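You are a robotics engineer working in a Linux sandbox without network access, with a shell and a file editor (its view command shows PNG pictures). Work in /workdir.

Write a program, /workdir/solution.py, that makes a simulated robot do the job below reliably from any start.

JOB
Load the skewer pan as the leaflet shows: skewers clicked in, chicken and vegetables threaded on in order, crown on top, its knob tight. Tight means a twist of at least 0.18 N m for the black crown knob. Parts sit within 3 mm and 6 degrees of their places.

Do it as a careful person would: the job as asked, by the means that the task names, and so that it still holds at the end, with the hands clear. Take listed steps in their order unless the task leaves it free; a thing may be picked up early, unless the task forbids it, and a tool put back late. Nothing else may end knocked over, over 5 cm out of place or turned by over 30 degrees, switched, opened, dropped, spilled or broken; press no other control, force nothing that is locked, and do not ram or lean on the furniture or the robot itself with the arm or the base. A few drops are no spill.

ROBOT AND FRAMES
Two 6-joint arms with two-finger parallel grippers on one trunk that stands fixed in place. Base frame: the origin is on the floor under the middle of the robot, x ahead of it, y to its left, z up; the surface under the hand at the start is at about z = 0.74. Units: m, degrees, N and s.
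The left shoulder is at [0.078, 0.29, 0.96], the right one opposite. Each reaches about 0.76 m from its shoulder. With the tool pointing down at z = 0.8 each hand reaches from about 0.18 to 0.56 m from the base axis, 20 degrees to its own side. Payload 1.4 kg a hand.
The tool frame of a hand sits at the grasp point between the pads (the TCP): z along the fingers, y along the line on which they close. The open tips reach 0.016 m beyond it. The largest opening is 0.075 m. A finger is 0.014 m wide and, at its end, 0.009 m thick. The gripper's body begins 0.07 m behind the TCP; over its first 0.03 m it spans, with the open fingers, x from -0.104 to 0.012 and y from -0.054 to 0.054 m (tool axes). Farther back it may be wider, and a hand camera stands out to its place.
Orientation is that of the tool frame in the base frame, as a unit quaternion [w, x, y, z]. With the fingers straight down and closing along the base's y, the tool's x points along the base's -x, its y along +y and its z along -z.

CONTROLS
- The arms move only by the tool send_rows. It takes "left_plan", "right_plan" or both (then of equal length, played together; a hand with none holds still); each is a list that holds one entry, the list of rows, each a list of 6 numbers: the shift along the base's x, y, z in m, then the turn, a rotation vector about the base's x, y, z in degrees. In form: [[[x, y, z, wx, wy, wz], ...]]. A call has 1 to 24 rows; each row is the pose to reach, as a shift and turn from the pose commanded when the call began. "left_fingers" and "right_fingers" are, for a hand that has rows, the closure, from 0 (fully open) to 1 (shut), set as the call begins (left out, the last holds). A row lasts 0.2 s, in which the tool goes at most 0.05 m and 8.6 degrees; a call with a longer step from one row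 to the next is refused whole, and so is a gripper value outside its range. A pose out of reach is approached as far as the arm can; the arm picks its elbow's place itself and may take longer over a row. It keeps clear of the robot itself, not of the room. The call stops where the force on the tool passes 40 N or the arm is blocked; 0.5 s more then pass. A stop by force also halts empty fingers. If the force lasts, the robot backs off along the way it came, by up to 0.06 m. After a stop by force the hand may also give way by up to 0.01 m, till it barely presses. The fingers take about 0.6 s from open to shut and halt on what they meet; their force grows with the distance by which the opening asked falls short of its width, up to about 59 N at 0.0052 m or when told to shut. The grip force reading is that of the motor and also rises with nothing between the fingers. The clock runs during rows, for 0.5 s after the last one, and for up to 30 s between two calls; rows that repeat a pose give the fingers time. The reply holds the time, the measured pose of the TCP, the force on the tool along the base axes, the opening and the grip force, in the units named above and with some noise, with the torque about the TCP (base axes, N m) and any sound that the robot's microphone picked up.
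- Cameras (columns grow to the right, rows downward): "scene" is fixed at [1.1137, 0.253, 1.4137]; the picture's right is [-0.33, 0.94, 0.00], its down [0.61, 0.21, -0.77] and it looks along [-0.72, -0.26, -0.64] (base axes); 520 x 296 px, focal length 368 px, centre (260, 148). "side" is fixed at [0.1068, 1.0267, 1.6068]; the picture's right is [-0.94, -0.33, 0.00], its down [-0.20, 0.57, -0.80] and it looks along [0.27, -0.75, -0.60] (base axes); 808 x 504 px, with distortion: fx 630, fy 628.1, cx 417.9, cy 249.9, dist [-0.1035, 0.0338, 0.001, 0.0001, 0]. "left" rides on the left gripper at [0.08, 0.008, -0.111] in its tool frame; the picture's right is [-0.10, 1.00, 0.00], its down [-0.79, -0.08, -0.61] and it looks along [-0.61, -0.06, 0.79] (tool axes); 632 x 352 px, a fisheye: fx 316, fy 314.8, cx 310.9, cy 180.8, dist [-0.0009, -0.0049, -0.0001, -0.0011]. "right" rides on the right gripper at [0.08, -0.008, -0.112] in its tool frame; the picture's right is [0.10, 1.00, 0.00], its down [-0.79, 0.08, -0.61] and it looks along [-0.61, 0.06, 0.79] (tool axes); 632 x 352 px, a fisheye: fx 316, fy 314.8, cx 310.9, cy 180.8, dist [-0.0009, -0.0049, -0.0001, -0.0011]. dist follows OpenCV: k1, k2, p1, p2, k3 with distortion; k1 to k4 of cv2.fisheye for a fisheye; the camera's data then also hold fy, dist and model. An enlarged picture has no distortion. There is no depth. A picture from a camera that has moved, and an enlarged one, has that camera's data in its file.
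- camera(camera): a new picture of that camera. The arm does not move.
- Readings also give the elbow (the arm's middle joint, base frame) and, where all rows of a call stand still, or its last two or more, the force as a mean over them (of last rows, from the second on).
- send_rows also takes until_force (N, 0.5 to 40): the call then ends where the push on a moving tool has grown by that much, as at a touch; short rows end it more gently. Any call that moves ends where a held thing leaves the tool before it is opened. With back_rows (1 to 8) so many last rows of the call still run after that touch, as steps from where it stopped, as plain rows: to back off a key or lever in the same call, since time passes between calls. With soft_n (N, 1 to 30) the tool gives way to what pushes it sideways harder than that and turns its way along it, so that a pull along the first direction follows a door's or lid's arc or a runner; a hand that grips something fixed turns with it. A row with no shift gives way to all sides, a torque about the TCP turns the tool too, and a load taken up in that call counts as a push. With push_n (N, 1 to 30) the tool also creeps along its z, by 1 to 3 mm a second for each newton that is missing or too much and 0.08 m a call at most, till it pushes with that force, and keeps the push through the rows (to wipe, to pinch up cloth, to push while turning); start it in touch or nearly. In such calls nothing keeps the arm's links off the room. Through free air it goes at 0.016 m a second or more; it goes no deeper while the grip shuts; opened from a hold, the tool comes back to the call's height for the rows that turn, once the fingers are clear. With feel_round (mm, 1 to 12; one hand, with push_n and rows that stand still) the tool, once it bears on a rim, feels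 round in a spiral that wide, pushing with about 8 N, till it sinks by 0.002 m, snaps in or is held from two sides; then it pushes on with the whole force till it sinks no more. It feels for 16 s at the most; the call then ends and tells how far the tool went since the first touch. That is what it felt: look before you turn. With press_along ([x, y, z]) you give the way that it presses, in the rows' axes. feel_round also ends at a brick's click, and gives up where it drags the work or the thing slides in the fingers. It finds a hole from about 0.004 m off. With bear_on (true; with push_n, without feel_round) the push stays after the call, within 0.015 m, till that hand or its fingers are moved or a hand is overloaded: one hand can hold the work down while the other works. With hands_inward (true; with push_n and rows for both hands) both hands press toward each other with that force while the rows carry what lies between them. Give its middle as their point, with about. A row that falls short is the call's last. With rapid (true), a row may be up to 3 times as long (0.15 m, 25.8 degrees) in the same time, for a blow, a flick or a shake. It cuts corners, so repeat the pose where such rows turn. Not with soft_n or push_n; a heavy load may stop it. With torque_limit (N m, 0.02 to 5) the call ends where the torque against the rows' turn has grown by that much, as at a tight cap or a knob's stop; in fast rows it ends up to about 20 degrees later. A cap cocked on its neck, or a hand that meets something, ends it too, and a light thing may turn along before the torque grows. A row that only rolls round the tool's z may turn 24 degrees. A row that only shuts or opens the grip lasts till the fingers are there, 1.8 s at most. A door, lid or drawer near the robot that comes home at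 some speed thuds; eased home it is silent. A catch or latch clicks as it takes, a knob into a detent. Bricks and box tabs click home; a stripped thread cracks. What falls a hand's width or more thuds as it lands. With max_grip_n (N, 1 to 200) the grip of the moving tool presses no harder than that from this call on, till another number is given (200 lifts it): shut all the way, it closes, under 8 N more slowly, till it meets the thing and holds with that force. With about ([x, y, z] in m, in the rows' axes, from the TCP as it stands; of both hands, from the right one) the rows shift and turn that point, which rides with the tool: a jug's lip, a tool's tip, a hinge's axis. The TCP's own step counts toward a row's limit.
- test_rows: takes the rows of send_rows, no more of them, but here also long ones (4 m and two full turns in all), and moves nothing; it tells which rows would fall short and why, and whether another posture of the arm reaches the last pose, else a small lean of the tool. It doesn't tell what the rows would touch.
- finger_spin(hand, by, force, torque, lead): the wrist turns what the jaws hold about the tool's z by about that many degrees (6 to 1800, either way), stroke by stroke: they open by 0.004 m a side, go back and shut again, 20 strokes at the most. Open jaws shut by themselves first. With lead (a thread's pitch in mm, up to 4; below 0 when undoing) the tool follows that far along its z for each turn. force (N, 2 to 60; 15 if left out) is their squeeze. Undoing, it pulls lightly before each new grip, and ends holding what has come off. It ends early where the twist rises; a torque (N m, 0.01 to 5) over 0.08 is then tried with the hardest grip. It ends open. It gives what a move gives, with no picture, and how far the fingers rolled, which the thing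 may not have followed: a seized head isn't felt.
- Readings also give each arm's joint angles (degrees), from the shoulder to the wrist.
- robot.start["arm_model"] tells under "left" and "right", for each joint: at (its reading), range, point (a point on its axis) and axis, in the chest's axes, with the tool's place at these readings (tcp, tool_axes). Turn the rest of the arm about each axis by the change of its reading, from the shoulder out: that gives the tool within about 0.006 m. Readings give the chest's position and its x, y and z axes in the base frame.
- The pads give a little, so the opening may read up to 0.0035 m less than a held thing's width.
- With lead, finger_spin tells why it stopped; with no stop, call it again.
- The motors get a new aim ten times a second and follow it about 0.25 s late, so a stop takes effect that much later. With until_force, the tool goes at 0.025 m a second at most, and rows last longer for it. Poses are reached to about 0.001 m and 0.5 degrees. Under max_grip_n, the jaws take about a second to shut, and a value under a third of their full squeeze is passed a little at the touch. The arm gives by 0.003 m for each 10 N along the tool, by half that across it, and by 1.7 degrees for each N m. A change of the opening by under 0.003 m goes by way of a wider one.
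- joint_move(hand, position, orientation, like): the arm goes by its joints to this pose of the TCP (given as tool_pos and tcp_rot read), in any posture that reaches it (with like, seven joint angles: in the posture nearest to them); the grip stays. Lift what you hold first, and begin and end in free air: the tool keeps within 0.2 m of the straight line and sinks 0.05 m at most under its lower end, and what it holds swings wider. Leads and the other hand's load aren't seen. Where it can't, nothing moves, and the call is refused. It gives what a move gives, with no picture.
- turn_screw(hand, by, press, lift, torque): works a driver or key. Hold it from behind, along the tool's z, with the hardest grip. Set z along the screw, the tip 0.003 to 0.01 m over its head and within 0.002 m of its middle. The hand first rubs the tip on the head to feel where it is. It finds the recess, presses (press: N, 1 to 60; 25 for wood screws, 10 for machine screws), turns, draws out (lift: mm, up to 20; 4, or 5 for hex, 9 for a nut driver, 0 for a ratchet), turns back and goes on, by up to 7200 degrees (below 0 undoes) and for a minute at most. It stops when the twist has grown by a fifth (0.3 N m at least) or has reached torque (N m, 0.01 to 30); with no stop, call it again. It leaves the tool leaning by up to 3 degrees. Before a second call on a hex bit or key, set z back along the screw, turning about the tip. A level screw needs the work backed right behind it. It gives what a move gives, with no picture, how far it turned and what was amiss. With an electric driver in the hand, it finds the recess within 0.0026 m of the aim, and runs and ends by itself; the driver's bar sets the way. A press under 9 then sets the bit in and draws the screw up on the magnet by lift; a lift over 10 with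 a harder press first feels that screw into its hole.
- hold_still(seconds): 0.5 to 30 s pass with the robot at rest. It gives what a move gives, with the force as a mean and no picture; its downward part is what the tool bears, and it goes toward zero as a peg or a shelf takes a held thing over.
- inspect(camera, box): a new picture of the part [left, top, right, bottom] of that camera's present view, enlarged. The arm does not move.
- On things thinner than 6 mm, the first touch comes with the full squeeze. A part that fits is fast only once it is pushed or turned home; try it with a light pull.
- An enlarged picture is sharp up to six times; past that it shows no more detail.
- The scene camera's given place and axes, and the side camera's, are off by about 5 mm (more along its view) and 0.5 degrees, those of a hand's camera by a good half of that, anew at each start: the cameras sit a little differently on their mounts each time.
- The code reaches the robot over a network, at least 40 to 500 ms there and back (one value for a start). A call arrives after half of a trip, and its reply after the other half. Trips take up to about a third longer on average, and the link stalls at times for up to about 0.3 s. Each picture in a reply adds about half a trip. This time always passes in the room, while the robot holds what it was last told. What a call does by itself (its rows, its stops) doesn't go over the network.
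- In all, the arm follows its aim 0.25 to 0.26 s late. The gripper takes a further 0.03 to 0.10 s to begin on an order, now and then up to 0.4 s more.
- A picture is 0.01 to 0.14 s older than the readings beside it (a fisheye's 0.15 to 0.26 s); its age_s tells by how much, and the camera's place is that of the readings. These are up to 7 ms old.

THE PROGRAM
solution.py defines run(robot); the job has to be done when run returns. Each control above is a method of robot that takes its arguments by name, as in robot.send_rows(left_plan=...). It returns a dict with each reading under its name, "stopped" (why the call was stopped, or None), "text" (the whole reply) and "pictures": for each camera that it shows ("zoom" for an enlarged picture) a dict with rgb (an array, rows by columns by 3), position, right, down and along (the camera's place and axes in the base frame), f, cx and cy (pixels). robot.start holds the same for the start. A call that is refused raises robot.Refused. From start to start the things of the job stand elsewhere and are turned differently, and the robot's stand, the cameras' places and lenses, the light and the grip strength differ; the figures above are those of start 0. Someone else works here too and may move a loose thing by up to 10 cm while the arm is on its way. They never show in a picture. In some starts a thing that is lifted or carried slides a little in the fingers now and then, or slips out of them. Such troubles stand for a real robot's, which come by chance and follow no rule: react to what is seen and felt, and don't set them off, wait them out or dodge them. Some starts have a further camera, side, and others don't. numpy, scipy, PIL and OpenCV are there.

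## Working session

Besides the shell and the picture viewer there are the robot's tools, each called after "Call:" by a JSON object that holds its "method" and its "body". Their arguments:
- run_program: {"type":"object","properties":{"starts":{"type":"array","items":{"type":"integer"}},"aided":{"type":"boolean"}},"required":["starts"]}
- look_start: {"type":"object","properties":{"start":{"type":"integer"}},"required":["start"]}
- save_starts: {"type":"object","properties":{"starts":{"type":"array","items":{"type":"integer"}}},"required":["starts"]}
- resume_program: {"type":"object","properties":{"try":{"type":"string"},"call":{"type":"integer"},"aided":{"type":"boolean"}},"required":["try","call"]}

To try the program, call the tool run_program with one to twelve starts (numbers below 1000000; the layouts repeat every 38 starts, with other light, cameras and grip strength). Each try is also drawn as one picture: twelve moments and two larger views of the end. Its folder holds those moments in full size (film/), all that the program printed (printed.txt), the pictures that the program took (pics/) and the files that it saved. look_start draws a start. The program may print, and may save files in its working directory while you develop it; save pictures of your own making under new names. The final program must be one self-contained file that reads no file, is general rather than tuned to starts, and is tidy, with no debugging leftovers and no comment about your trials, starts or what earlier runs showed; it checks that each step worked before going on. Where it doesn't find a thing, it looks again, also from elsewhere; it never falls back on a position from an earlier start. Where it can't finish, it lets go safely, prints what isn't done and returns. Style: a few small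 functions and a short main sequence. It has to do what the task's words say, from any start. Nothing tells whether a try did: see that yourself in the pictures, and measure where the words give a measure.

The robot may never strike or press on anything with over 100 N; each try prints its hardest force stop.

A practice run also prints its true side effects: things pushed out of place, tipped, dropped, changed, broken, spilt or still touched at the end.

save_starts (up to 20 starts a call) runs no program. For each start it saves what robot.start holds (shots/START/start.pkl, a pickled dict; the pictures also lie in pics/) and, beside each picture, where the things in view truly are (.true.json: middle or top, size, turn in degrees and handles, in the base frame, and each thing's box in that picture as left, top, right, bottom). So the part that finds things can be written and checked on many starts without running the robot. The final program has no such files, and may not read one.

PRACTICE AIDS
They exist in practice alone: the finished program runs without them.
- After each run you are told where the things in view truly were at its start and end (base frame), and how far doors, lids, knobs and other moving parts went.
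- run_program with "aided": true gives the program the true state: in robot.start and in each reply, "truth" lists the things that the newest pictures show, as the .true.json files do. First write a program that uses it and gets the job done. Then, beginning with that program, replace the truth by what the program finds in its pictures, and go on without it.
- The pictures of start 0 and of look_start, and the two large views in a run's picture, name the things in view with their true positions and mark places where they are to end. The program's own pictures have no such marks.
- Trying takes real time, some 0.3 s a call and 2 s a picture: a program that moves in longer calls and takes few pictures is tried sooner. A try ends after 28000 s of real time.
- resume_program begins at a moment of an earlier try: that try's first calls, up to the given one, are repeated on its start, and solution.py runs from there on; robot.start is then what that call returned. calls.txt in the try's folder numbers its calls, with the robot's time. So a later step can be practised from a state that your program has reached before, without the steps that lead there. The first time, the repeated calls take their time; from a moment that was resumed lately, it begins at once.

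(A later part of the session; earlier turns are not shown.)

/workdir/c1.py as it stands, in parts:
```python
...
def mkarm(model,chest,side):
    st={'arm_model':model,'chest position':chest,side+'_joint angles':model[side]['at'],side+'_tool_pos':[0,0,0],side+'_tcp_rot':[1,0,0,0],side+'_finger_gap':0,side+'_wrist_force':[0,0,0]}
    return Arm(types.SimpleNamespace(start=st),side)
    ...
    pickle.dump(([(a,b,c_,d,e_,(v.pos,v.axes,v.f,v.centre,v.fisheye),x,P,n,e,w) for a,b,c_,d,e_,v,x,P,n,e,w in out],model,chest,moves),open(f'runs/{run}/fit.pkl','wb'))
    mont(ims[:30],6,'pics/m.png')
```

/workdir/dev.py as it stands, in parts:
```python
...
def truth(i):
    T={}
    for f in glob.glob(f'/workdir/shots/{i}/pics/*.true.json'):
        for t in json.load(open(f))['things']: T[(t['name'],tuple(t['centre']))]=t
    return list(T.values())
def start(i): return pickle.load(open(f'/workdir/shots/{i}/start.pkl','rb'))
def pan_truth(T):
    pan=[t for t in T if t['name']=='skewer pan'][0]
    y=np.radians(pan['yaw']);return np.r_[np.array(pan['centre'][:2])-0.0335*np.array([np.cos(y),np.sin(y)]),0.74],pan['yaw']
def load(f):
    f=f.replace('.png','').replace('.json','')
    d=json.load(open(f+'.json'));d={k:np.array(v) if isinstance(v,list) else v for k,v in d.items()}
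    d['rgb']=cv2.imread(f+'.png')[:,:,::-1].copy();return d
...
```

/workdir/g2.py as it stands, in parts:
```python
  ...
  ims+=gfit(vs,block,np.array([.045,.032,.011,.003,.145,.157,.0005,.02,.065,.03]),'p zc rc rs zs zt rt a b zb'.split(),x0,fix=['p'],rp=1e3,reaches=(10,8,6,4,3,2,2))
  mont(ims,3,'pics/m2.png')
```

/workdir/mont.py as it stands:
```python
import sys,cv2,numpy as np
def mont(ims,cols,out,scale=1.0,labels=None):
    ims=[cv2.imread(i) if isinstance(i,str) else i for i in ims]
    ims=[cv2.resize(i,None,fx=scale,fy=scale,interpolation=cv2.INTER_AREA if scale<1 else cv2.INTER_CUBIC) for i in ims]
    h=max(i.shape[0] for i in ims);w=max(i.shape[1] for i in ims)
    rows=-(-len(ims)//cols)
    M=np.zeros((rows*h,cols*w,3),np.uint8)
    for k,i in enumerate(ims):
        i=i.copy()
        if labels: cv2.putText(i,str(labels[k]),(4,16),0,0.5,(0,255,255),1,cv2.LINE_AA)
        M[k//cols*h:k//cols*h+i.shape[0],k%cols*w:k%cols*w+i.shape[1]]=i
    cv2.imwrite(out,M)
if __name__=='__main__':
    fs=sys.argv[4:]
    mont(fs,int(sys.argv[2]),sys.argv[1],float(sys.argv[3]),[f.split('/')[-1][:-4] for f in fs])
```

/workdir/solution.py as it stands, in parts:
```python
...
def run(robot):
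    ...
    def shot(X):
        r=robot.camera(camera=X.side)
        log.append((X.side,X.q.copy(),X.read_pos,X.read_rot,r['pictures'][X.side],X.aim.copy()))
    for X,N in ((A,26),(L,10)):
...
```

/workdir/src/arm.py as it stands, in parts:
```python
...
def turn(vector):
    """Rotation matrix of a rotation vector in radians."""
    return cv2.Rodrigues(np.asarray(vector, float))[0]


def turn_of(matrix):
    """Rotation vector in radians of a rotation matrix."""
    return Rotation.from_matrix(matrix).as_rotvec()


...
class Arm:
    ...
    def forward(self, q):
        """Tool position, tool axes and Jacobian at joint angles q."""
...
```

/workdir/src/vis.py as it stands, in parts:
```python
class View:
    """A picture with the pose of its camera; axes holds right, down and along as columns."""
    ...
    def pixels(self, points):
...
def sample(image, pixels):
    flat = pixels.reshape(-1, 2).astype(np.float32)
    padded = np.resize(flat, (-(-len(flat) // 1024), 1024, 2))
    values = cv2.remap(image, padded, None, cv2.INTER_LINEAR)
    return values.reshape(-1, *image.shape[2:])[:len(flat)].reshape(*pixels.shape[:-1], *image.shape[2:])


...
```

```bash
cd /workdir && cat > c3.py <<'EOF'
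from c1 import *
run=sys.argv[1]
out,model,chest,moves=pickle.load(open(f'runs/{run}/fit.pkl','rb'))
c,yaw=pickle.load(open(f'runs/{run}/cal.pkl','rb'))[:2]
if len(sys.argv)>2: c=np.array([*map(float,sys.argv[2:4]),.74])-0.0335*np.array([np.cos(np.radians(yaw)),np.sin(np.radians(yaw)),0])
c=c+[0,0,.002]
for side,q,p,R,aim,t,x,P,n,e,w in out:
    if len(w)<110: continue
    Q=turn(x[3:]).T;tp=Q@(p-c-x[:3])+c
    print(side,q,'read',p*1000,'err',(tp-p)*1000,'rot',np.degrees(turn_of(Q)),'tool',np.degrees(R.T@turn_of(Q)),'b',np.sign(aim-q).astype(int))
EOF
python c3.py 011_start1 0.578 -0.115 | sed 's/\.\([0-9]\)[0-9]/.\1/g'
```

```text
right [ 11.4  27.4  78.5  63.9  68.5 -63.7] read [ 463.9 -193.9  943.3] err [-0.8 -2.1  0.3] rot [-0.1  4.5 -0.6] tool [-3.7  1.1  2.3] b [-1  1 -1  1 -1 -1]
right [ 18.9  -0.9 112.4  40.1  78.2 -20.6] read [ 379.4 -170.9  959.6] err [-1.0 -3.7 -9.5] rot [-0.1  3.1 -0.6] tool [-1.4  2.4  1.6] b [ 1 -1  1 -1  1  1]
right [17.8 18.5 83.3 65.9 90.6  3.2] read [ 406.3 -188.3  975.7] err [ 0.3 -0.6 -0.8] rot [-0.2  3.6 -0.9] tool [-0.4  3.6  1.0] b [-1  1 -1  1  1  1]
right [23.9  9.3 99.7 49.3 94.2  9.8] read [ 393.5 -157.3  957.5] err [-0.0 -5.5 -5.3] rot [-0.8  3.8 -0.8] tool [0.2 3.9 0.8] b [ 1 -1  1 -1  1  1]
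right [ 31.8  -4.2 117.6  36.1  79.1 -18.4] read [ 335.1 -108.2  953.1] err [  0.2 -10.5  -6.9] rot [-1.7  3.7 -0.8] tool [-1.1  3.6  1.7] b [ 1 -1  1 -1 -1 -1]
right [ 32.4  -3.3 117.5  36.6  80.0 -17.2] read [ 333.0 -108.3  949.3] err [  1.4 -11.0  -6.5] rot [-1.2  3.5 -0.2] tool [-1.6  3.1  1.2] b [ 1  1 -1  1  1  1]
right [ 32.0  -3.8 117.9  35.8  79.2 -17.9] read [ 335.0 -106.4  949.7] err [ 2.1 -6.5 -7.0] rot [-1.7  3.8 -0.5] tool [-1.3  3.6  1.5] b [-1 -1  1 -1 -1 -1]
right [ 31.6  -4.0 118.2  35.4  78.8 -18.3] read [ 335.2 -108.8  949.4] err [ 0.3 -7.9 -6.7] rot [-1.6  3.8 -0.2] tool [-1.6  3.6  1.3] b [-1 -1  1 -1 -1 -1]
right [ 31.1  -4.3 118.4  34.9  77.9 -19.1] read [ 337.1 -108.4  951.6] err [-0.1 -6.6 -8.2] rot [-1.4  3.6 -0.5] tool [-1.4  3.3  1.5] b [-1 -1  1 -1 -1 -1]
right [ 31.5  -4.1 118.2  35.5  78.5 -18.3] read [ 335.2 -108.9  949.0] err [ 1.2 -7.3 -6.3] rot [-1.3  3.6 -0.6] tool [-1.4  3.2  1.6] b [ 1  1 -1  1  1  1]
right [ 31.8  -3.6 117.7  36.1  79.1 -17.7] read [ 334.3 -109.3  948.3] err [-0.1 -7.0 -7.2] rot [-1.4  3.6 -0.6] tool [-1.3  3.3  1.5] b [ 1  1 -1  1  1  1]
right [ 27.8  35.0  63.0  80.0  87.3 -61.1] read [ 437.7 -136.4  959.0] err [-0.0 -3.9  1.9] rot [-1.3  3.5 -1.1] tool [-3.4  1.4  1.3] b [-1  1 -1  1  1 -1]
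right [  1.3  28.3  79.6  59.6  60.2 -64.2] read [ 488.1 -242.7  936.1] err [-2.1  1.6 -0.2] rot [ 0.6  4.3 -0.6] tool [-3.2  0.9  2.8] b [-1  1  1 -1 -1 -1]
right [33.3 24.9 73.1 70.4 88.9 -6.9] read [385.2 -89.1 980.2] err [-0.3 -0.4 -0.0] rot [-2.7  3.3 -1.5] tool [0.2 4.3 1.4] b [ 1  1 -1  1  1  1]
right [ 54.0  20.7  90.0  67.4 123.8  86.4] read [322.4 -35.0 938.9] err [  9.5 -13.6  -3.8] rot [-2.7  1.8 -1.1] tool [ 3.3 -0.0 -0.9] b [ 1  1 -1  1  1  1]
right [ 38.9  20.7  75.6  75.7 104.9  62.4] read [356.0 -67.2 995.6] err [ 6.2 -9.4 -0.1] rot [-2.2  3.0 -0.8] tool [ 3.3  1.8 -0.0] b [-1  1 -1  1 -1 -1]
right [ 27.7  30.8  74.3  57.3  83.2 -20.1] read [448.5 -91.1 938.7] err [ 0.4 -5.2 -2.7] rot [-1.2  3.6 -0.7] tool [-1.6  3.3  1.2] b [-1  1 -1  1 -1 -1]
right [ 28.4  31.0  74.1  57.7  84.6 -18.9] read [447.0 -88.9 936.7] err [ 1.3 -8.9 -1.2] rot [-1.1  3.8 -0.8] tool [-1.7  3.4  1.4] b [ 1  1 -1  1  1  1]
right [ 28.0  30.9  74.9  56.2  84.1 -19.5] read [449.6 -89.0 935.9] err [ 0.4 -6.1 -2.0] rot [-1.7  4.3 -0.7] tool [-1.7  4.1  1.3] b [-1 -1  1 -1 -1 -1]
right [ 27.6  30.9  75.4  55.5  83.3 -20.4] read [452.3 -91.5 933.4] err [-0.5 -5.7 -3.3] rot [-1.4  4.2 -0.5] tool [-1.9  3.9  1.2] b [-1 -1  1 -1 -1 -1]
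right [ 27.2  30.6  75.7  55.0  82.7 -20.9] read [453.7 -92.4 935.1] err [-0.3 -7.5 -5.0] rot [-1.2  3.9 -0.5] tool [-1.8  3.5  1.3] b [-1 -1  1 -1 -1 -1]
right [ 27.7  31.6  74.3  56.4  83.6 -20.3] read [450.7 -90.9 932.7] err [ 1.3 -6.7 -0.6] rot [-1.5  4.0 -0.9] tool [-1.6  3.7  1.5] b [ 1  1 -1  1  1  1]
right [ 28.0  32.1  73.9  57.2  83.9 -19.7] read [449.4 -90.2 932.0] err [ 1.6 -8.3 -1.4] rot [-1.2  3.9 -0.9] tool [-1.7  3.4  1.5] b [ 1  1 -1  1  1  1]
right [26.7 40.7 54.5 73.5 91.7  8.7] read [456.9 -98.7 953.0] err [ 2.0 -4.6  0.2] rot [-1.1  3.6 -0.6] tool [0.1 3.8 0.6] b [-1  1 -1  1  1  1]
right [31.4 21.9 83.5 61.9 96.7 25.7] read [ 389.5 -100.0  953.8] err [ 1.5 -4.5 -1.4] rot [-1.5  3.5 -0.6] tool [1.3 3.7 0.2] b [-1  1 -1  1  1  1]
right [ 11.2  37.1  60.6  75.4  69.4 -70.9] read [ 492.8 -193.6  951.7] err [-1.9 -0.0 -0.3] rot [-0.2  4.1 -0.9] tool [-3.4  0.7  2.4] b [-1  1 -1  1 -1 -1]
right [ 28.4  45.2  47.3  79.3  84.9 -31.5] read [461.6 -91.7 951.5] err [-0.4 -3.4 -1.0] rot [-1.7  3.6 -1.0] tool [-2.1  3.3  1.4] b [-1  1 -1  1 -1 -1]
right [32.5 13.1 87.1 58.6 98.0 20.3] read [ 385.0 -103.2  994.4] err [ 2.9 -6.8 -5.8] rot [-1.4  3.3 -0.8] tool [1.0 3.5 0.4] b [ 1 -1  1 -1  1  1]
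left [ 35.1  43.4  50.5  77.3  77.2 -55.1] read [437.2  32.1 951.0] err [1.5 4.1 4.2] rot [ 1.9 -0.4 -1.5] tool [-0.0  1.9  1.5] b [ 1  1 -1  1 -1 -1]
left [ 21.2  36.2  59.1  78.4  63.1 -75.3] read [457.3 106.0 968.4] err [-0.3 -0.3  4.3] rot [ 1.5 -0.3 -1.3] tool [0.5 1.6 1.2] b [-1  1 -1  1 -1 -1]
left [ 21.4  27.9  71.8  59.2  73.5 -36.1] read [468.4 115.9 974.6] err [-2.2  1.7  0.6] rot [ 1.8 -0.4 -1.0] tool [-0.6  1.4  1.5] b [ 1 -1  1 -1  1  1]
left [ 15.9  34.5  69.1  57.1  70.4 -42.7] read [506.2 144.4 941.1] err [-4.5 -2.0  0.3] rot [ 1.8 -0.6 -0.8] tool [-0.8  1.3  1.3] b [-1  1 -1 -1 -1 -1]
left [ 24.4  49.9  41.5  70.9  72.5 -46.0] read [518.5  69.2 944.8] err [-0.6  2.9  1.9] rot [ 1.4 -0.3 -0.9] tool [-0.3  1.2  1.1] b [ 1  1 -1  1  1 -1]
left [34.9 26.8 66.7 67.0 88.2 -4.7] read [409.2  54.4 999.7] err [-0.9  0.5  0.4] rot [ 1.9 -0.9 -0.9] tool [-1.6  0.5  1.5] b [ 1 -1  1  1  1  1]
```

Call:
{"method": "run_program", "body": {"starts": [30], "aided": true}}

```text
start 30: the program ran to its end; ended at 130 s after 109 calls; force stops 0; side effects: none; picture: runs/012_start30/film.png
truly, at the start (base frame, m): skewer pan middle [0.463, -0.133, 0.821], turned -90.0 degrees; squash round middle [0.273, 0.12, 0.761], turned -8.0 degrees; chicken chunk middle [0.378, 0.325, 0.761], turned -157.0 degrees; courgette round middle [0.263, 0.003, 0.751], turned -82.0 degrees; carrot round middle [0.459, 0.245, 0.761], turned -95.0 degrees; courgette round middle [0.381, 0.152, 0.761], turned 106.0 degrees; chicken chunk middle [0.387, 0.035, 0.751], turned 93.0 degrees; courgette round middle [0.545, 0.176, 0.751], turned -60.0 degrees; squash round middle [0.549, 0.099, 0.751], turned -74.0 degrees; carrot round middle [0.614, 0.248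, 0.751], turned -154.0 degrees; chicken chunk middle [0.232, 0.19, 0.751], turned -69.0 degrees; carrot round middle [0.59, 0.355, 0.751], turned -145.0 degrees; squash round middle [0.469, 0.184, 0.761], turned 13.0 degrees; three-armed crown middle [0.264, -0.274, 0.749], turned 162.0 degrees; steel skewer middle [0.269, -0.069, 0.823], turned -84.0 degrees; steel skewer middle [0.273, -0.114, 0.823], turned -84.0 degrees
truly, at the end (base frame, m): skewer pan middle [0.463, -0.133, 0.821], turned -90.0 degrees; squash round middle [0.273, 0.12, 0.761], turned -8.0 degrees; chicken chunk middle [0.378, 0.325, 0.761], turned -157.0 degrees; courgette round middle [0.263, 0.003, 0.751], turned -82.0 degrees; carrot round middle [0.459, 0.245, 0.761], turned -95.0 degrees; courgette round middle [0.381, 0.152, 0.761], turned 106.0 degrees; chicken chunk middle [0.387, 0.035, 0.751], turned 93.0 degrees; courgette round middle [0.545, 0.176, 0.751], turned -60.0 degrees; squash round middle [0.549, 0.099, 0.751], turned -74.0 degrees; carrot round middle [0.614, 0.248, 0.751], turned -154.0 degrees; chicken chunk middle [0.232, 0.19, 0.751], turned -69.0 degrees; carrot round middle [0.59, 0.355, 0.751], turned -145.0 degrees; squash round middle [0.469, 0.184, 0.761], turned 13.0 degrees; three-armed crown middle [0.264, -0.274, 0.749], turned 162.0 degrees; steel skewer middle [0.269, -0.069, 0.823], turned -84.0 degrees; steel skewer middle [0.273, -0.114, 0.823], turned -84.0 degrees
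```

```bash
cd /workdir && python c1.py 012_start30 | awk '{print $NF}' | tr '\n' ' '; python c2.py 012_start30 0 | grep -A2 -E "^(off\+cam |off\+cam\+|\+back|all)"; python c3.py 012_start30 | sed 's/\.\([0-9]\)[0-9]/.\1/g' | awk 'NR%2'; python -c "
import pickle
for r in ('011_start1','012_start30'):
    m=pickle.load(open(f'runs/{r}/cal.pkl','rb'))[4];print(m['right']['at'],m['right']['tcp'],m['left']['at'],m['left']['tcp'])"
```

```text
142 143 130 145 147 148 142 127 137 147 138 135 138 138 146 140 149 141 117 128 125 122 103 117 111 113 106 106 110 105 130 154 151 147 125 95 120 125 143 148 143 146 151 115 151 120 81 124 120 121 126 117 123 129 off+cam rms 2.001 med view 1.892
   off [-0.20 -0.27  2.12 -0.34  1.05  2.17] cam [ -7.69  -1.41 -10.61  -0.00   0.62   0.21] base [0.00 0.00 0.00 0.00]
off+cam+base rms 1.298 med view 1.246
   off [ 0.22 -0.59  2.61  0.94  0.94  1.97] cam [-0.23  1.39 -7.95  0.31 -0.51 -0.01] base [16.29  0.95  1.16  0.00]
+grav rms 1.297 med view 1.228
--
+backlash rms 0.788 med view 0.633
   off [ 0.06 -0.51  1.54  1.86  0.96  1.86] cam [ 0.52  0.74 -4.03  0.22 -0.42 -0.06] base [14.61  1.89  1.23  0.00]
   grav [0.00 0.00 0.00 0.00 0.00 0.00] back [-0.45 -0.08 -0.02 -0.15 -0.21 -0.32] scale [0.00 0.00 0.00 0.00 0.00 0.00]
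--
all rms 0.769 med view 0.632
   off [ 0.07 -3.42  3.80  1.35  0.92  1.86] cam [-2.16  1.49 -4.24  0.32 -0.14 -0.08] base [12.71  0.29  0.97 -1.19]
   grav [ 0.00 -1.12  0.94 -0.76 -0.56 -0.04] back [-0.45 -0.10 -0.02 -0.15 -0.21 -0.28] scale [-0.21 -2.27  0.18  0.54  0.70 -0.09]
--
off+cam rms 1.385 med view 1.174
   off [ 0.08 -1.37  1.90 -1.46  0.70 -2.88] cam [1.37 2.42 0.55 0.65 0.00 0.02] base [0.00 0.00 0.00 0.00]
off+cam+base rms 1.302 med view 1.318
   off [-0.35 -1.83  3.32 -1.96  0.77 -3.04] cam [ 3.08  0.48  1.45  0.47 -0.26  0.14] base [ 1.96 -6.53  3.97  0.00]
+grav rms 1.168 med view 1.122
--
+backlash rms 0.627 med view 0.598
   off [ 0.40 -0.67  2.71 -2.44  0.83 -2.42] cam [ 0.20 -0.49 -4.26  0.02 -0.18  0.04] base [ 1.14 -0.16  3.43  0.00]
   grav [0.00 0.00 0.00 0.00 0.00 0.00] back [-0.50  0.04  0.08 -0.01 -0.21 -0.33] scale [0.00 0.00 0.00 0.00 0.00 0.00]
--
all rms 0.548 med view 0.463
   off [ 0.10 -2.08  1.19 -0.93  0.95 -2.40] cam [-0.44 -1.22 -0.71  0.06 -0.47  0.12] base [ 1.98 -0.59  0.81 -0.51]
   grav [-0.00 -0.33 -0.37  1.84  0.72  0.48] back [-0.51 -0.08 -0.10 -0.09 -0.21 -0.29] scale [ 0.19  0.81  1.57 -0.40  0.03  0.13]
right [ 41.2  18.0  88.3  65.7 109.1  67.0] read [350.0 -67.2 955.7] err [ 3.2 -8.7  0.0] rot [-2.5  1.3 -1.5] tool [3.2 0.0 0.4] b [ 1  1 -1 -1  1  1]
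right [ 33.9  19.6  83.6  74.5 100.4  75.5] read [352.0 -89.4 966.0] err [ 5.5 -6.8  0.8] rot [-2.9  0.7 -1.5] tool [ 2.9 -1.3  1.0] b [ 1  1 -1  1 -1  1]
right [24.2 20.5 74.2 79.5 89.7 -0.3] read [ 372.5 -159.4 1004.4] err [ 3.3 -3.2  3.8] rot [-2.4  1.6 -2.2] tool [1.8 2.5 2.1] b [ 1  1 -1  1 -1 -1]
right [ 17.3 -12.6 121.2  44.7  90.1   0.8] read [ 330.2 -216.0  961.2] err [-0.4 -1.7 -3.1] rot [-1.4  2.3 -2.3] tool [1.6 2.6 1.8] b [-1 -1  1 -1 -1 -1]
right [  4.9  14.4  96.6  59.7  68.4 -66.6] read [ 413.7 -245.7  941.1] err [-3.6 -2.6 -1.1] rot [-0.6  3.1 -1.9] tool [-1.7  1.5  2.8] b [-1 -1  1  1 -1 -1]
right [  5.3  14.8  96.1  60.6  68.2 -67.3] read [ 412.6 -243.0  941.4] err [-2.8 -0.8 -0.2] rot [-0.8  3.2 -1.8] tool [-1.8  1.7  2.8] b [-1 -1  1 -1 -1 -1]
right [  4.5  13.8  97.3  58.9  66.8 -68.8] read [ 416.4 -243.3  941.3] err [-4.6 -1.3 -1.2] rot [-0.9  3.2 -2.0] tool [-1.7  1.7  3.0] b [-1 -1  1 -1 -1 -1]
right [  5.4  14.5  96.7  60.3  68.5 -67.2] read [ 410.7 -244.1  940.7] err [-2.0 -2.5  1.0] rot [-0.7  2.9 -2.0] tool [-1.5  1.4  2.9] b [ 1  1 -1  1  1  1]
right [ 13.2 -16.5 125.6  43.0  77.1 -23.6] read [ 320.3 -218.1  958.9] err [-1.3 -5.0 -4.0] rot [-1.0  3.3 -2.0] tool [-0.1  3.2  2.4] b [ 1 -1  1 -1 -1  1]
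right [ 12.7   2.9 101.8  62.9  90.4   0.9] read [ 346.5 -234.6  974.9] err [ 0.0  0.0 -0.5] rot [-0.9  1.9 -1.4] tool [0.8 2.1 1.2] b [-1 -1  1  1  1  1]
right [ 14.9  38.4  60.0  73.9  87.9 -16.0] read [ 472.8 -197.3  947.3] err [ 2.1 -0.9  3.3] rot [-1.7  1.7 -1.9] tool [0.8 2.3 1.8] b [-1  1 -1  1 -1 -1]
right [ 25.1  18.5  88.4  71.6  87.0 -60.9] read [ 380.6 -182.0  954.0] err [-0.8 -4.1  3.8] rot [-2.3  2.1 -1.9] tool [-1.8  2.4  2.0] b [-1 -1  1 -1 -1 -1]
right [ 25.3  19.0  88.1  71.7  87.8 -61.0] read [ 382.5 -184.0  950.7] err [-0.0 -6.1  3.0] rot [-2.3  2.1 -1.5] tool [-1.9  2.4  1.6] b [-1 -1  1 -1 -1 -1]
right [ -6.2  15.6  95.0  58.6  59.4 -69.8] read [ 434.5 -292.2  946.7] err [-3.3  1.0 -1.0] rot [ 0.0  3.4 -2.0] tool [-1.6  1.3  3.3] b [-1  1 -1 -1 -1 -1]
right [ 26.3   6.8 104.0  53.0  87.9  -8.3] read [ 352.0 -156.3  947.0] err [-1.2 -3.8  0.3] rot [-2.3  2.1 -1.9] tool [1.1 3.0 1.6] b [-1 -1  1 -1 -1 -1]
right [ 20.3  17.1  93.2  64.2  80.0 -63.6] read [ 393.4 -186.8  938.3] err [-1.6 -4.7  0.7] rot [-1.6  1.8 -1.9] tool [-1.3  1.8  2.2] b [-1  1 -1  1 -1 -1]
right [ 18.3  15.8  82.0  77.3  76.4 -69.7] read [ 391.2 -191.5  994.5] err [-2.2 -4.3  2.8] rot [-1.6  2.2 -1.9] tool [-1.6  1.6  2.4] b [-1  1 -1  1 -1 -1]
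left [36.9 26.5 74.2 64.6 90.5  0.4] read [386.6  55.2 966.7] err [-1.0  1.2  2.2] rot [ 0.9 -1.1 -2.4] tool [-0.7 -0.3  2.7] b [ 1 -1  1  1  1  1]
left [44.6 34.7 64.0 69.0 93.7 14.6] read [366.6  -4.0 953.9] err [1.4 1.7 2.1] rot [ 0.7 -1.0 -2.5] tool [-0.5 -0.5  2.7] b [ 1  1 -1  1  1  1]
left [ 42.6  41.8  53.7  75.5  77.4 -55.0] read [397.8 -11.4 948.4] err [4.3 0.7 0.4] rot [ 0.3 -1.6 -2.2] tool [-0.9  0.6  2.5] b [ 1  1 -1  1 -1 -1]
left [51.5 30.8 67.3 76.5 99.6 60.2] read [306.0 -25.3 966.1] err [-1.7 -0.4  1.9] rot [ 1.0 -1.1 -2.5] tool [-0.3 -1.2  2.6] b [ 1  1 -1  1  1  1]
left [ 28.8  35.4  60.1  78.6  64.2 -75.5] read [426.6  60.3 969.8] err [ 2.9  0.0 -0.6] rot [ 0.2 -1.8 -2.6] tool [-0.3  0.7  3.0] b [-1 -1  1 -1 -1 -1]
left [ 28.0  34.7  61.1  76.9  62.8 -76.7] read [430.8  59.4 969.6] err [ 0.8 -1.5 -0.3] rot [ 0.2 -1.7 -2.6] tool [-0.1  0.6  3.0] b [-1 -1  1 -1 -1 -1]
left [ 28.7  35.7  60.2  78.5  64.0 -75.5] read [426.4  60.3 967.0] err [ 3.8 -0.8  0.7] rot [ 0.0 -1.7 -2.6] tool [-0.3  0.5  3.0] b [ 1  1 -1  1  1  1]
[47.24, 22.37, 0.0, 82.17, 74.57, 89.96, 46.1] [0.2715, -0.0244, 0.0] [7.85, 2.36, 0.0, 98.35, 78.29, 90.11, 7.39] [0.3003, 0.2615, 0.0362]
[30.62, 14.41, 0.0, 85.48, 79.32, 89.67, 29.59] [0.3087, -0.1264, 0.032] [-36.0, 5.49, 0.0, 97.25, 77.85, 90.95, -35.4] [0.253, 0.4752, 0.0278]
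```

```bash
cd /workdir
stat -c '%y %n' runs/012_start30/pics/000_left.png runs/012_start30/pics/002_right.png runs/012_start30/cal.pkl runs/012_start30/solution.py runs/012_start30/film.png runs/005_*/film.png runs/005_*/solution.py
cat > o1.py <<'EOF'
from dev import *
ims=[];S=.003
X,Y=np.meshgrid(np.arange(.8,.1,-S),np.arange(.55,-.65,-S),indexing='ij');P=np.dstack([X,Y,0*X+.75])
px=lambda p:(int((.55-p[1])/S),int((.8-p[0])/S))
for i in range(38):
    s=start(i);v=View(s['pictures']['scene']);im=sample(v.rgb,v.pixels(P))[:,:,::-1].copy()
    c,yaw=pan_truth(truth(i))
    for r,col in ((.40,(0,255,0)),(.5,(0,255,255))): cv2.circle(im,px((.06,-.3)),int(r/S),col,1)
    cv2.circle(im,px((.06,.3)),int(.6/S),(255,128,0),1)
    cv2.putText(im,'%d r=%.2f'%(i,np.hypot(c[0]-.06,c[1]+.3)),(3,14),0,.5,(0,0,255),2)
    ims.append(im)
mont(ims[:20],4,'pics/m.png');mont(ims[20:],4,'pics/m2.png')
EOF
python o1.py
```

```text
1970-01-01 00:00:00.000000000 +0000 runs/012_start30/pics/000_left.png
1970-01-01 00:00:00.000000000 +0000 runs/012_start30/pics/002_right.png
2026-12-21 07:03:00.281678830 +0000 runs/012_start30/cal.pkl
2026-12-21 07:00:56.607440710 +0000 runs/012_start30/solution.py
1970-01-01 00:00:00.000000000 +0000 runs/012_start30/film.png
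1970-01-01 00:00:00.000000000 +0000 runs/005_start15/film.png
1970-01-01 00:00:00.000000000 +0000 runs/005_start16/film.png
1970-01-01 00:00:00.000000000 +0000 runs/005_start26/film.png
1970-01-01 00:00:00.000000000 +0000 runs/005_start32/film.png
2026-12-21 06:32:15.548895057 +0000 runs/005_start15/solution.py
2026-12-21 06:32:20.535227264 +0000 runs/005_start16/solution.py
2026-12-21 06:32:12.281673877 +0000 runs/005_start26/solution.py
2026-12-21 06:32:19.555817839 +0000 runs/005_start32/solution.py
```

View /workdir/pics/m.png

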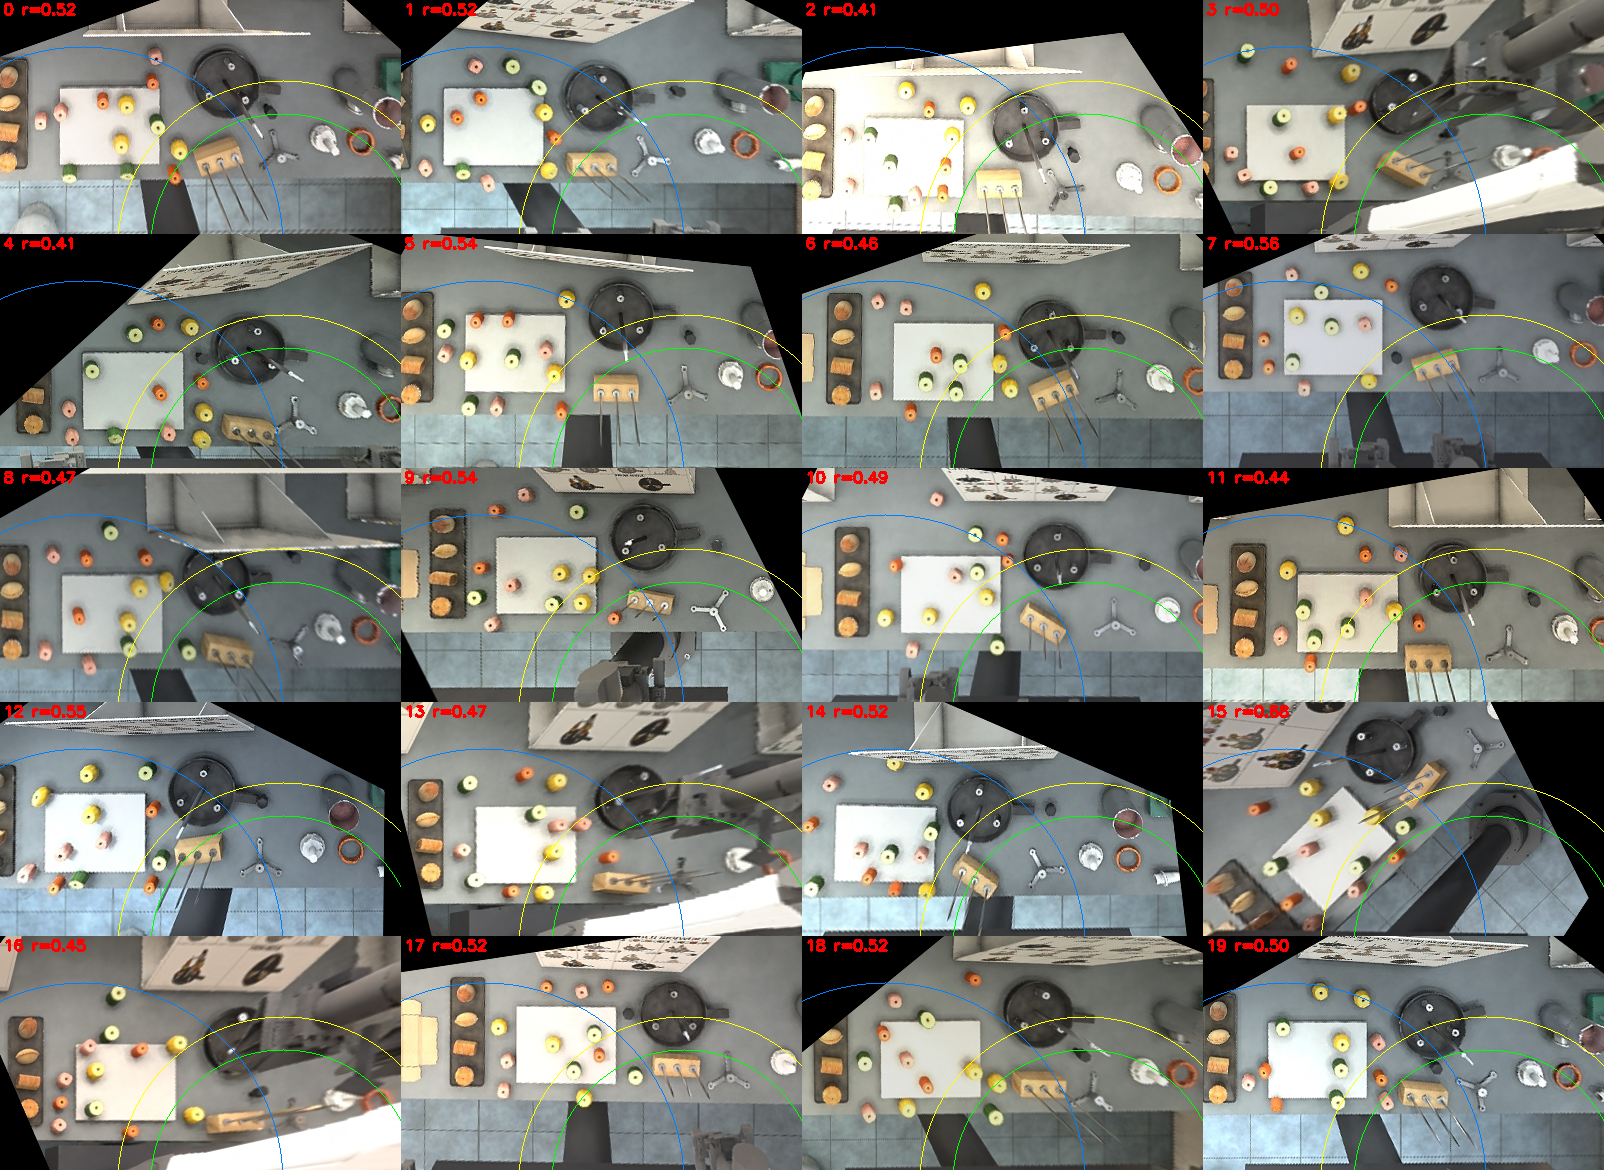

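View /workdir/pics/m2.png

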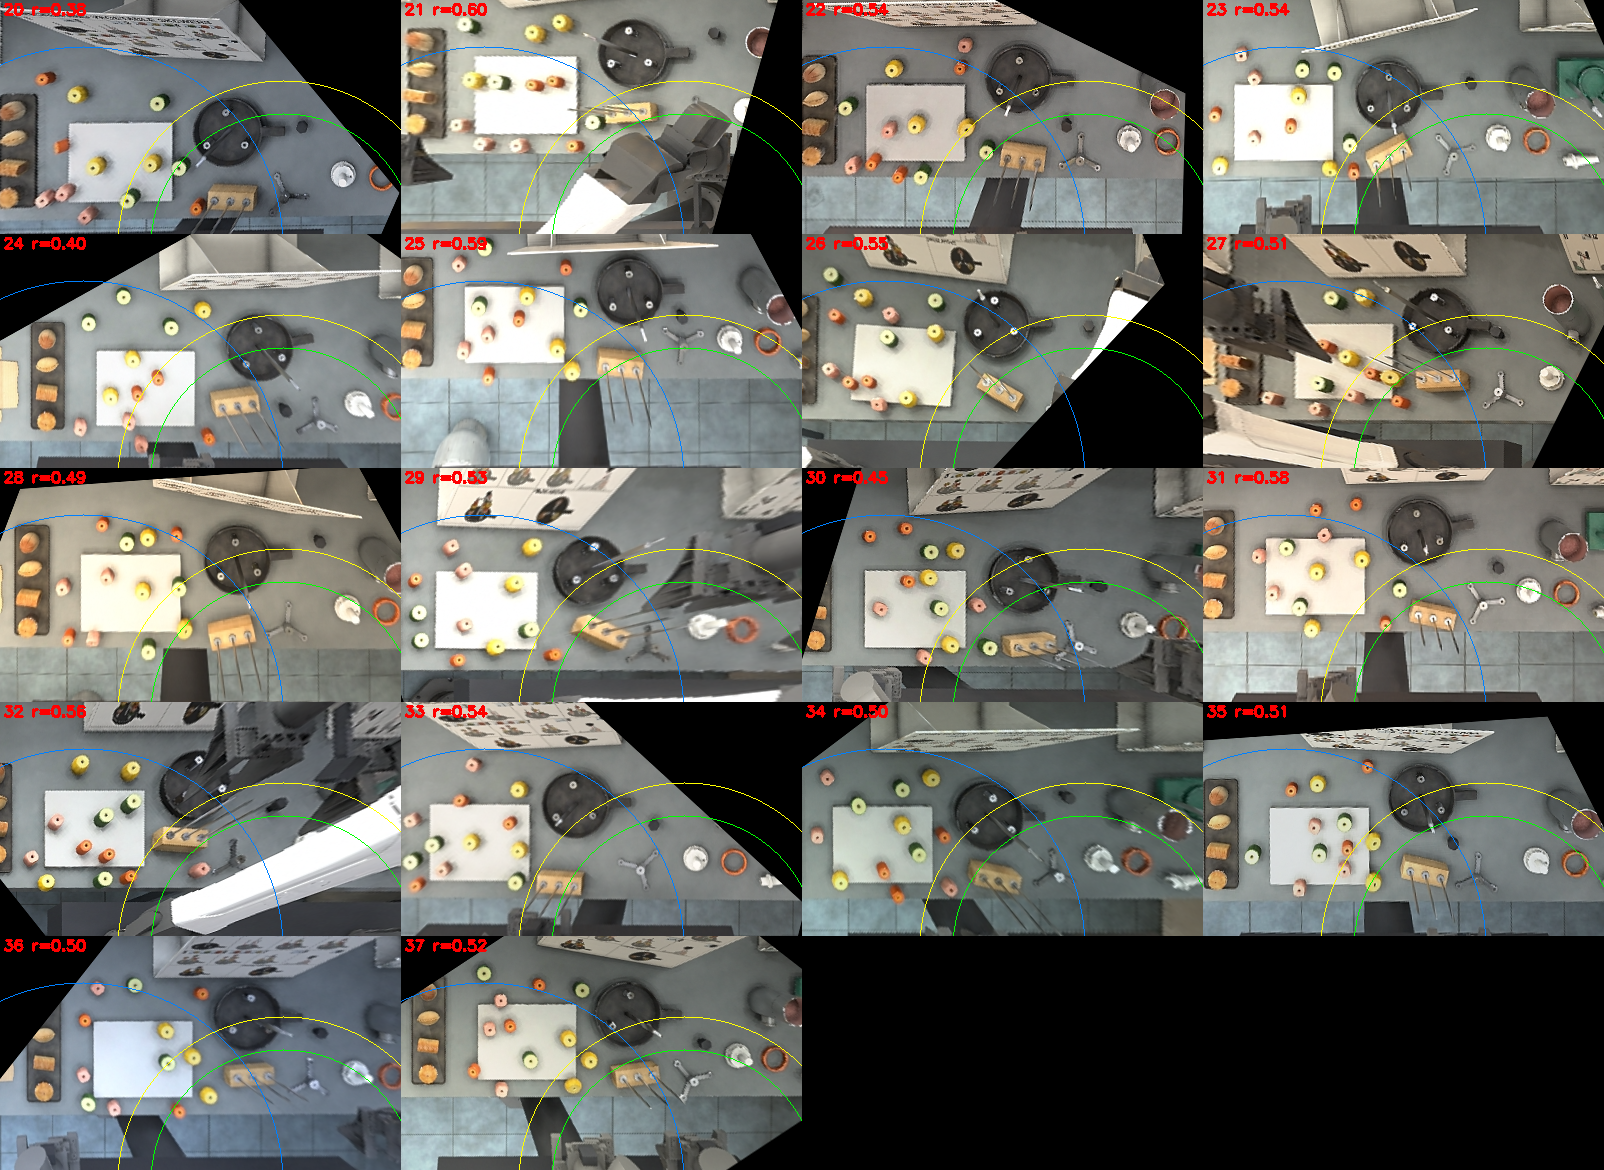

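```bash
cd /workdir && cat > k1.py <<'EOF'
from c1 import *
D={'left':[],'right':[]}
for r in ('011_start1','012_start30'):
    c,yaw,log,moves,model,chest=pickle.load(open(f'runs/{r}/cal.pkl','rb'))
    for side in D:
        A=mkarm(model,chest,side);print(r,side,chest)
        # zero posture
        rot,shift=np.eye(3),np.zeros(3)
        q=np.array([0,0,90,90,90,0.]);ax=[];pt=[]
        for axis,point,angle in zip(A.axes,A.points,np.radians(q-A.home)):
            ax.append(rot@axis);pt.append(rot@point+shift);step=turn(axis*angle);shift,rot=shift+rot@(point-step@point),rot@step
        if side=='right': print(np.c_[np.array(ax)*100,np.array(pt)*1000],A.forward(q)[0]*1000,A.forward(q)[1].round(3).tolist(),A.limits)
        E=[]
        for s,q,p,R,pic,aim in log:
            if s==side:
                v=View(pic);D[side].append((q,p,R,v.pos,v.axes));E.append(np.r_[R.T@(v.pos-p)*1000,np.degrees(turn_of(R.T@v.axes))])
        print('cam in tool',np.mean(E,0),np.std(E,0))
pickle.dump(D,open('kd.pkl','wb'))
EOF
python k1.py
```

```text
011_start1 left [-0.0001, -0.0009, 0.9601]
cam in tool [  79.76    8.11 -110.52  -28.43  -31.42   91.80] [1.05 0.65 0.87 0.11 0.11 0.09]
011_start1 right [-0.0001, -0.0009, 0.9601]
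[[   0.00    0.00  100.00   59.90 -300.90  919.20]
 [   0.01  100.00    0.00   79.93 -300.90  960.10]
 [   0.01  100.00    0.00   79.95 -300.87 1224.07]
 [   0.01  100.00    0.00  324.86 -300.89 1284.08]
 [-100.00    0.00    0.00  364.41 -300.86 1210.06]
 [  -0.01   -0.00 -100.00  324.93 -300.92 1174.77]] [ 280.90 -300.89 1043.81] [[-1.0, 0.0, -0.0], [0.0, 1.0, -0.0], [0.0, -0.0, -1.0]] [[-148.00  -88.00    2.00  -88.00    2.00 -118.00]
 [ 173.00  118.00  175.00   88.00  178.00  118.00]]
cam in tool [  80.35   -7.05 -110.06  -30.59  -27.70   81.10] [0.99 0.70 1.07 0.11 0.11 0.10]
012_start30 left [-0.0003, -0.0003, 0.9607]
cam in tool [  80.38    7.94 -111.11  -28.42  -31.34   91.81] [1.00 0.69 0.81 0.11 0.08 0.06]
012_start30 right [-0.0003, -0.0003, 0.9607]
[[   0.00    0.00  100.00   59.70 -300.30  919.80]
 [  -0.01  100.00    0.00   79.70 -300.28  960.70]
 [  -0.01  100.00   -0.00   79.68 -300.24 1224.70]
 [  -0.01  100.00   -0.00  324.72 -300.24 1284.68]
 [-100.00    0.00    0.01  364.23 -300.29 1210.73]
 [  -0.01    0.01 -100.00  324.70 -300.28 1175.37]] [ 280.73 -300.25 1044.36] [[-1.0, -0.0, -0.0], [-0.0, 1.0, 0.0], [0.0, 0.0, -1.0]] [[-148.00  -88.00    2.00  -88.00    2.00 -118.00]
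 [ 173.00  118.00  175.00   88.00  178.00  118.00]]
cam in tool [  80.61   -8.01 -110.60  -30.59  -27.71   81.09] [0.98 0.90 0.79 0.10 0.10 0.07]
```

```bash
cd /workdir && cat > k2.py <<'EOF'
from dev import *
D=pickle.load(open('kd.pkl','rb'))
AX=np.array([[0,0,1],[0,1,0],[0,1,0],[0,1,0],[-1,0,0],[0,0,-1.]])
def fk(q,s):
    PT=np.array([[.06,.3*s,0],[.08,0,.96],[.08,0,1.224],[.325,0,1.284],[0,.3*s,1.21],[.325,.3*s,0]])
    rot,shift=np.eye(3),np.zeros(3)
    for axis,point,angle in zip(AX,PT,np.radians(q-[0,0,90,90,90,0])):
        step=turn(axis*angle);shift,rot=shift+rot@(point-step@point),rot@step
    return rot@[.281,.3*s,1.0438]+shift,rot@np.diag([-1,1,-1.])
for side,s in (('left',1),('right',-1)):
    E=[];F=[]
    for q,p,R,cp,ca in D[side]:
        a,b=fk(q,s);E.append(np.r_[b.T@(p-a)*1000,np.degrees(turn_of(b.T@R))]);F.append(np.r_[b.T@(cp-a)*1000,np.degrees(turn_of(b.T@ca))])
    print(side,'tcp',np.mean(E,0),np.std(E,0));print('cam',np.mean(F,0),np.std(F,0))
print(np.array([np.r_[q,cp*1000] for q,p,R,cp,ca in D['right'][8:15]]))
EOF
python k2.py
```

```text
left tcp [ 354.88 -142.62 -153.65   10.18   -0.02   24.99] [145.65 210.46  59.91  53.40   0.11 117.43]
cam [ 268.12 -111.19 -190.00  -50.79   53.75  -54.65] [107.04 177.57  35.01  22.11  47.65  82.22]
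right tcp [ 0.02  0.01  0.11  0.01 -0.00  0.01] [0.70 0.55 0.68 0.07 0.08 0.08]
cam [  80.51   -7.49 -110.22  -30.58  -27.71   81.10] [0.67 0.69 0.72 0.08 0.09 0.07]
[[  31.80   -4.20  117.60   36.10   79.10  -18.40  265.80 -212.50 1003.30]
 [  32.40   -3.30  117.50   36.60   80.00  -17.20  262.00 -210.40 1001.10]
 [  32.00   -3.80  117.90   35.80   79.20  -17.90  262.40 -212.60 1000.90]
 [  31.60   -4.00  118.20   35.40   78.80  -18.30  264.90 -213.40  999.80]
 [  31.10   -4.30  118.40   34.90   77.90  -19.10  267.50 -214.90  999.70]
 [  31.50   -4.10  118.20   35.50   78.50  -18.30  264.60 -214.60  999.80]
 [  31.80   -3.60  117.70   36.10   79.10  -17.70  264.20 -213.30 1001.90]]
```

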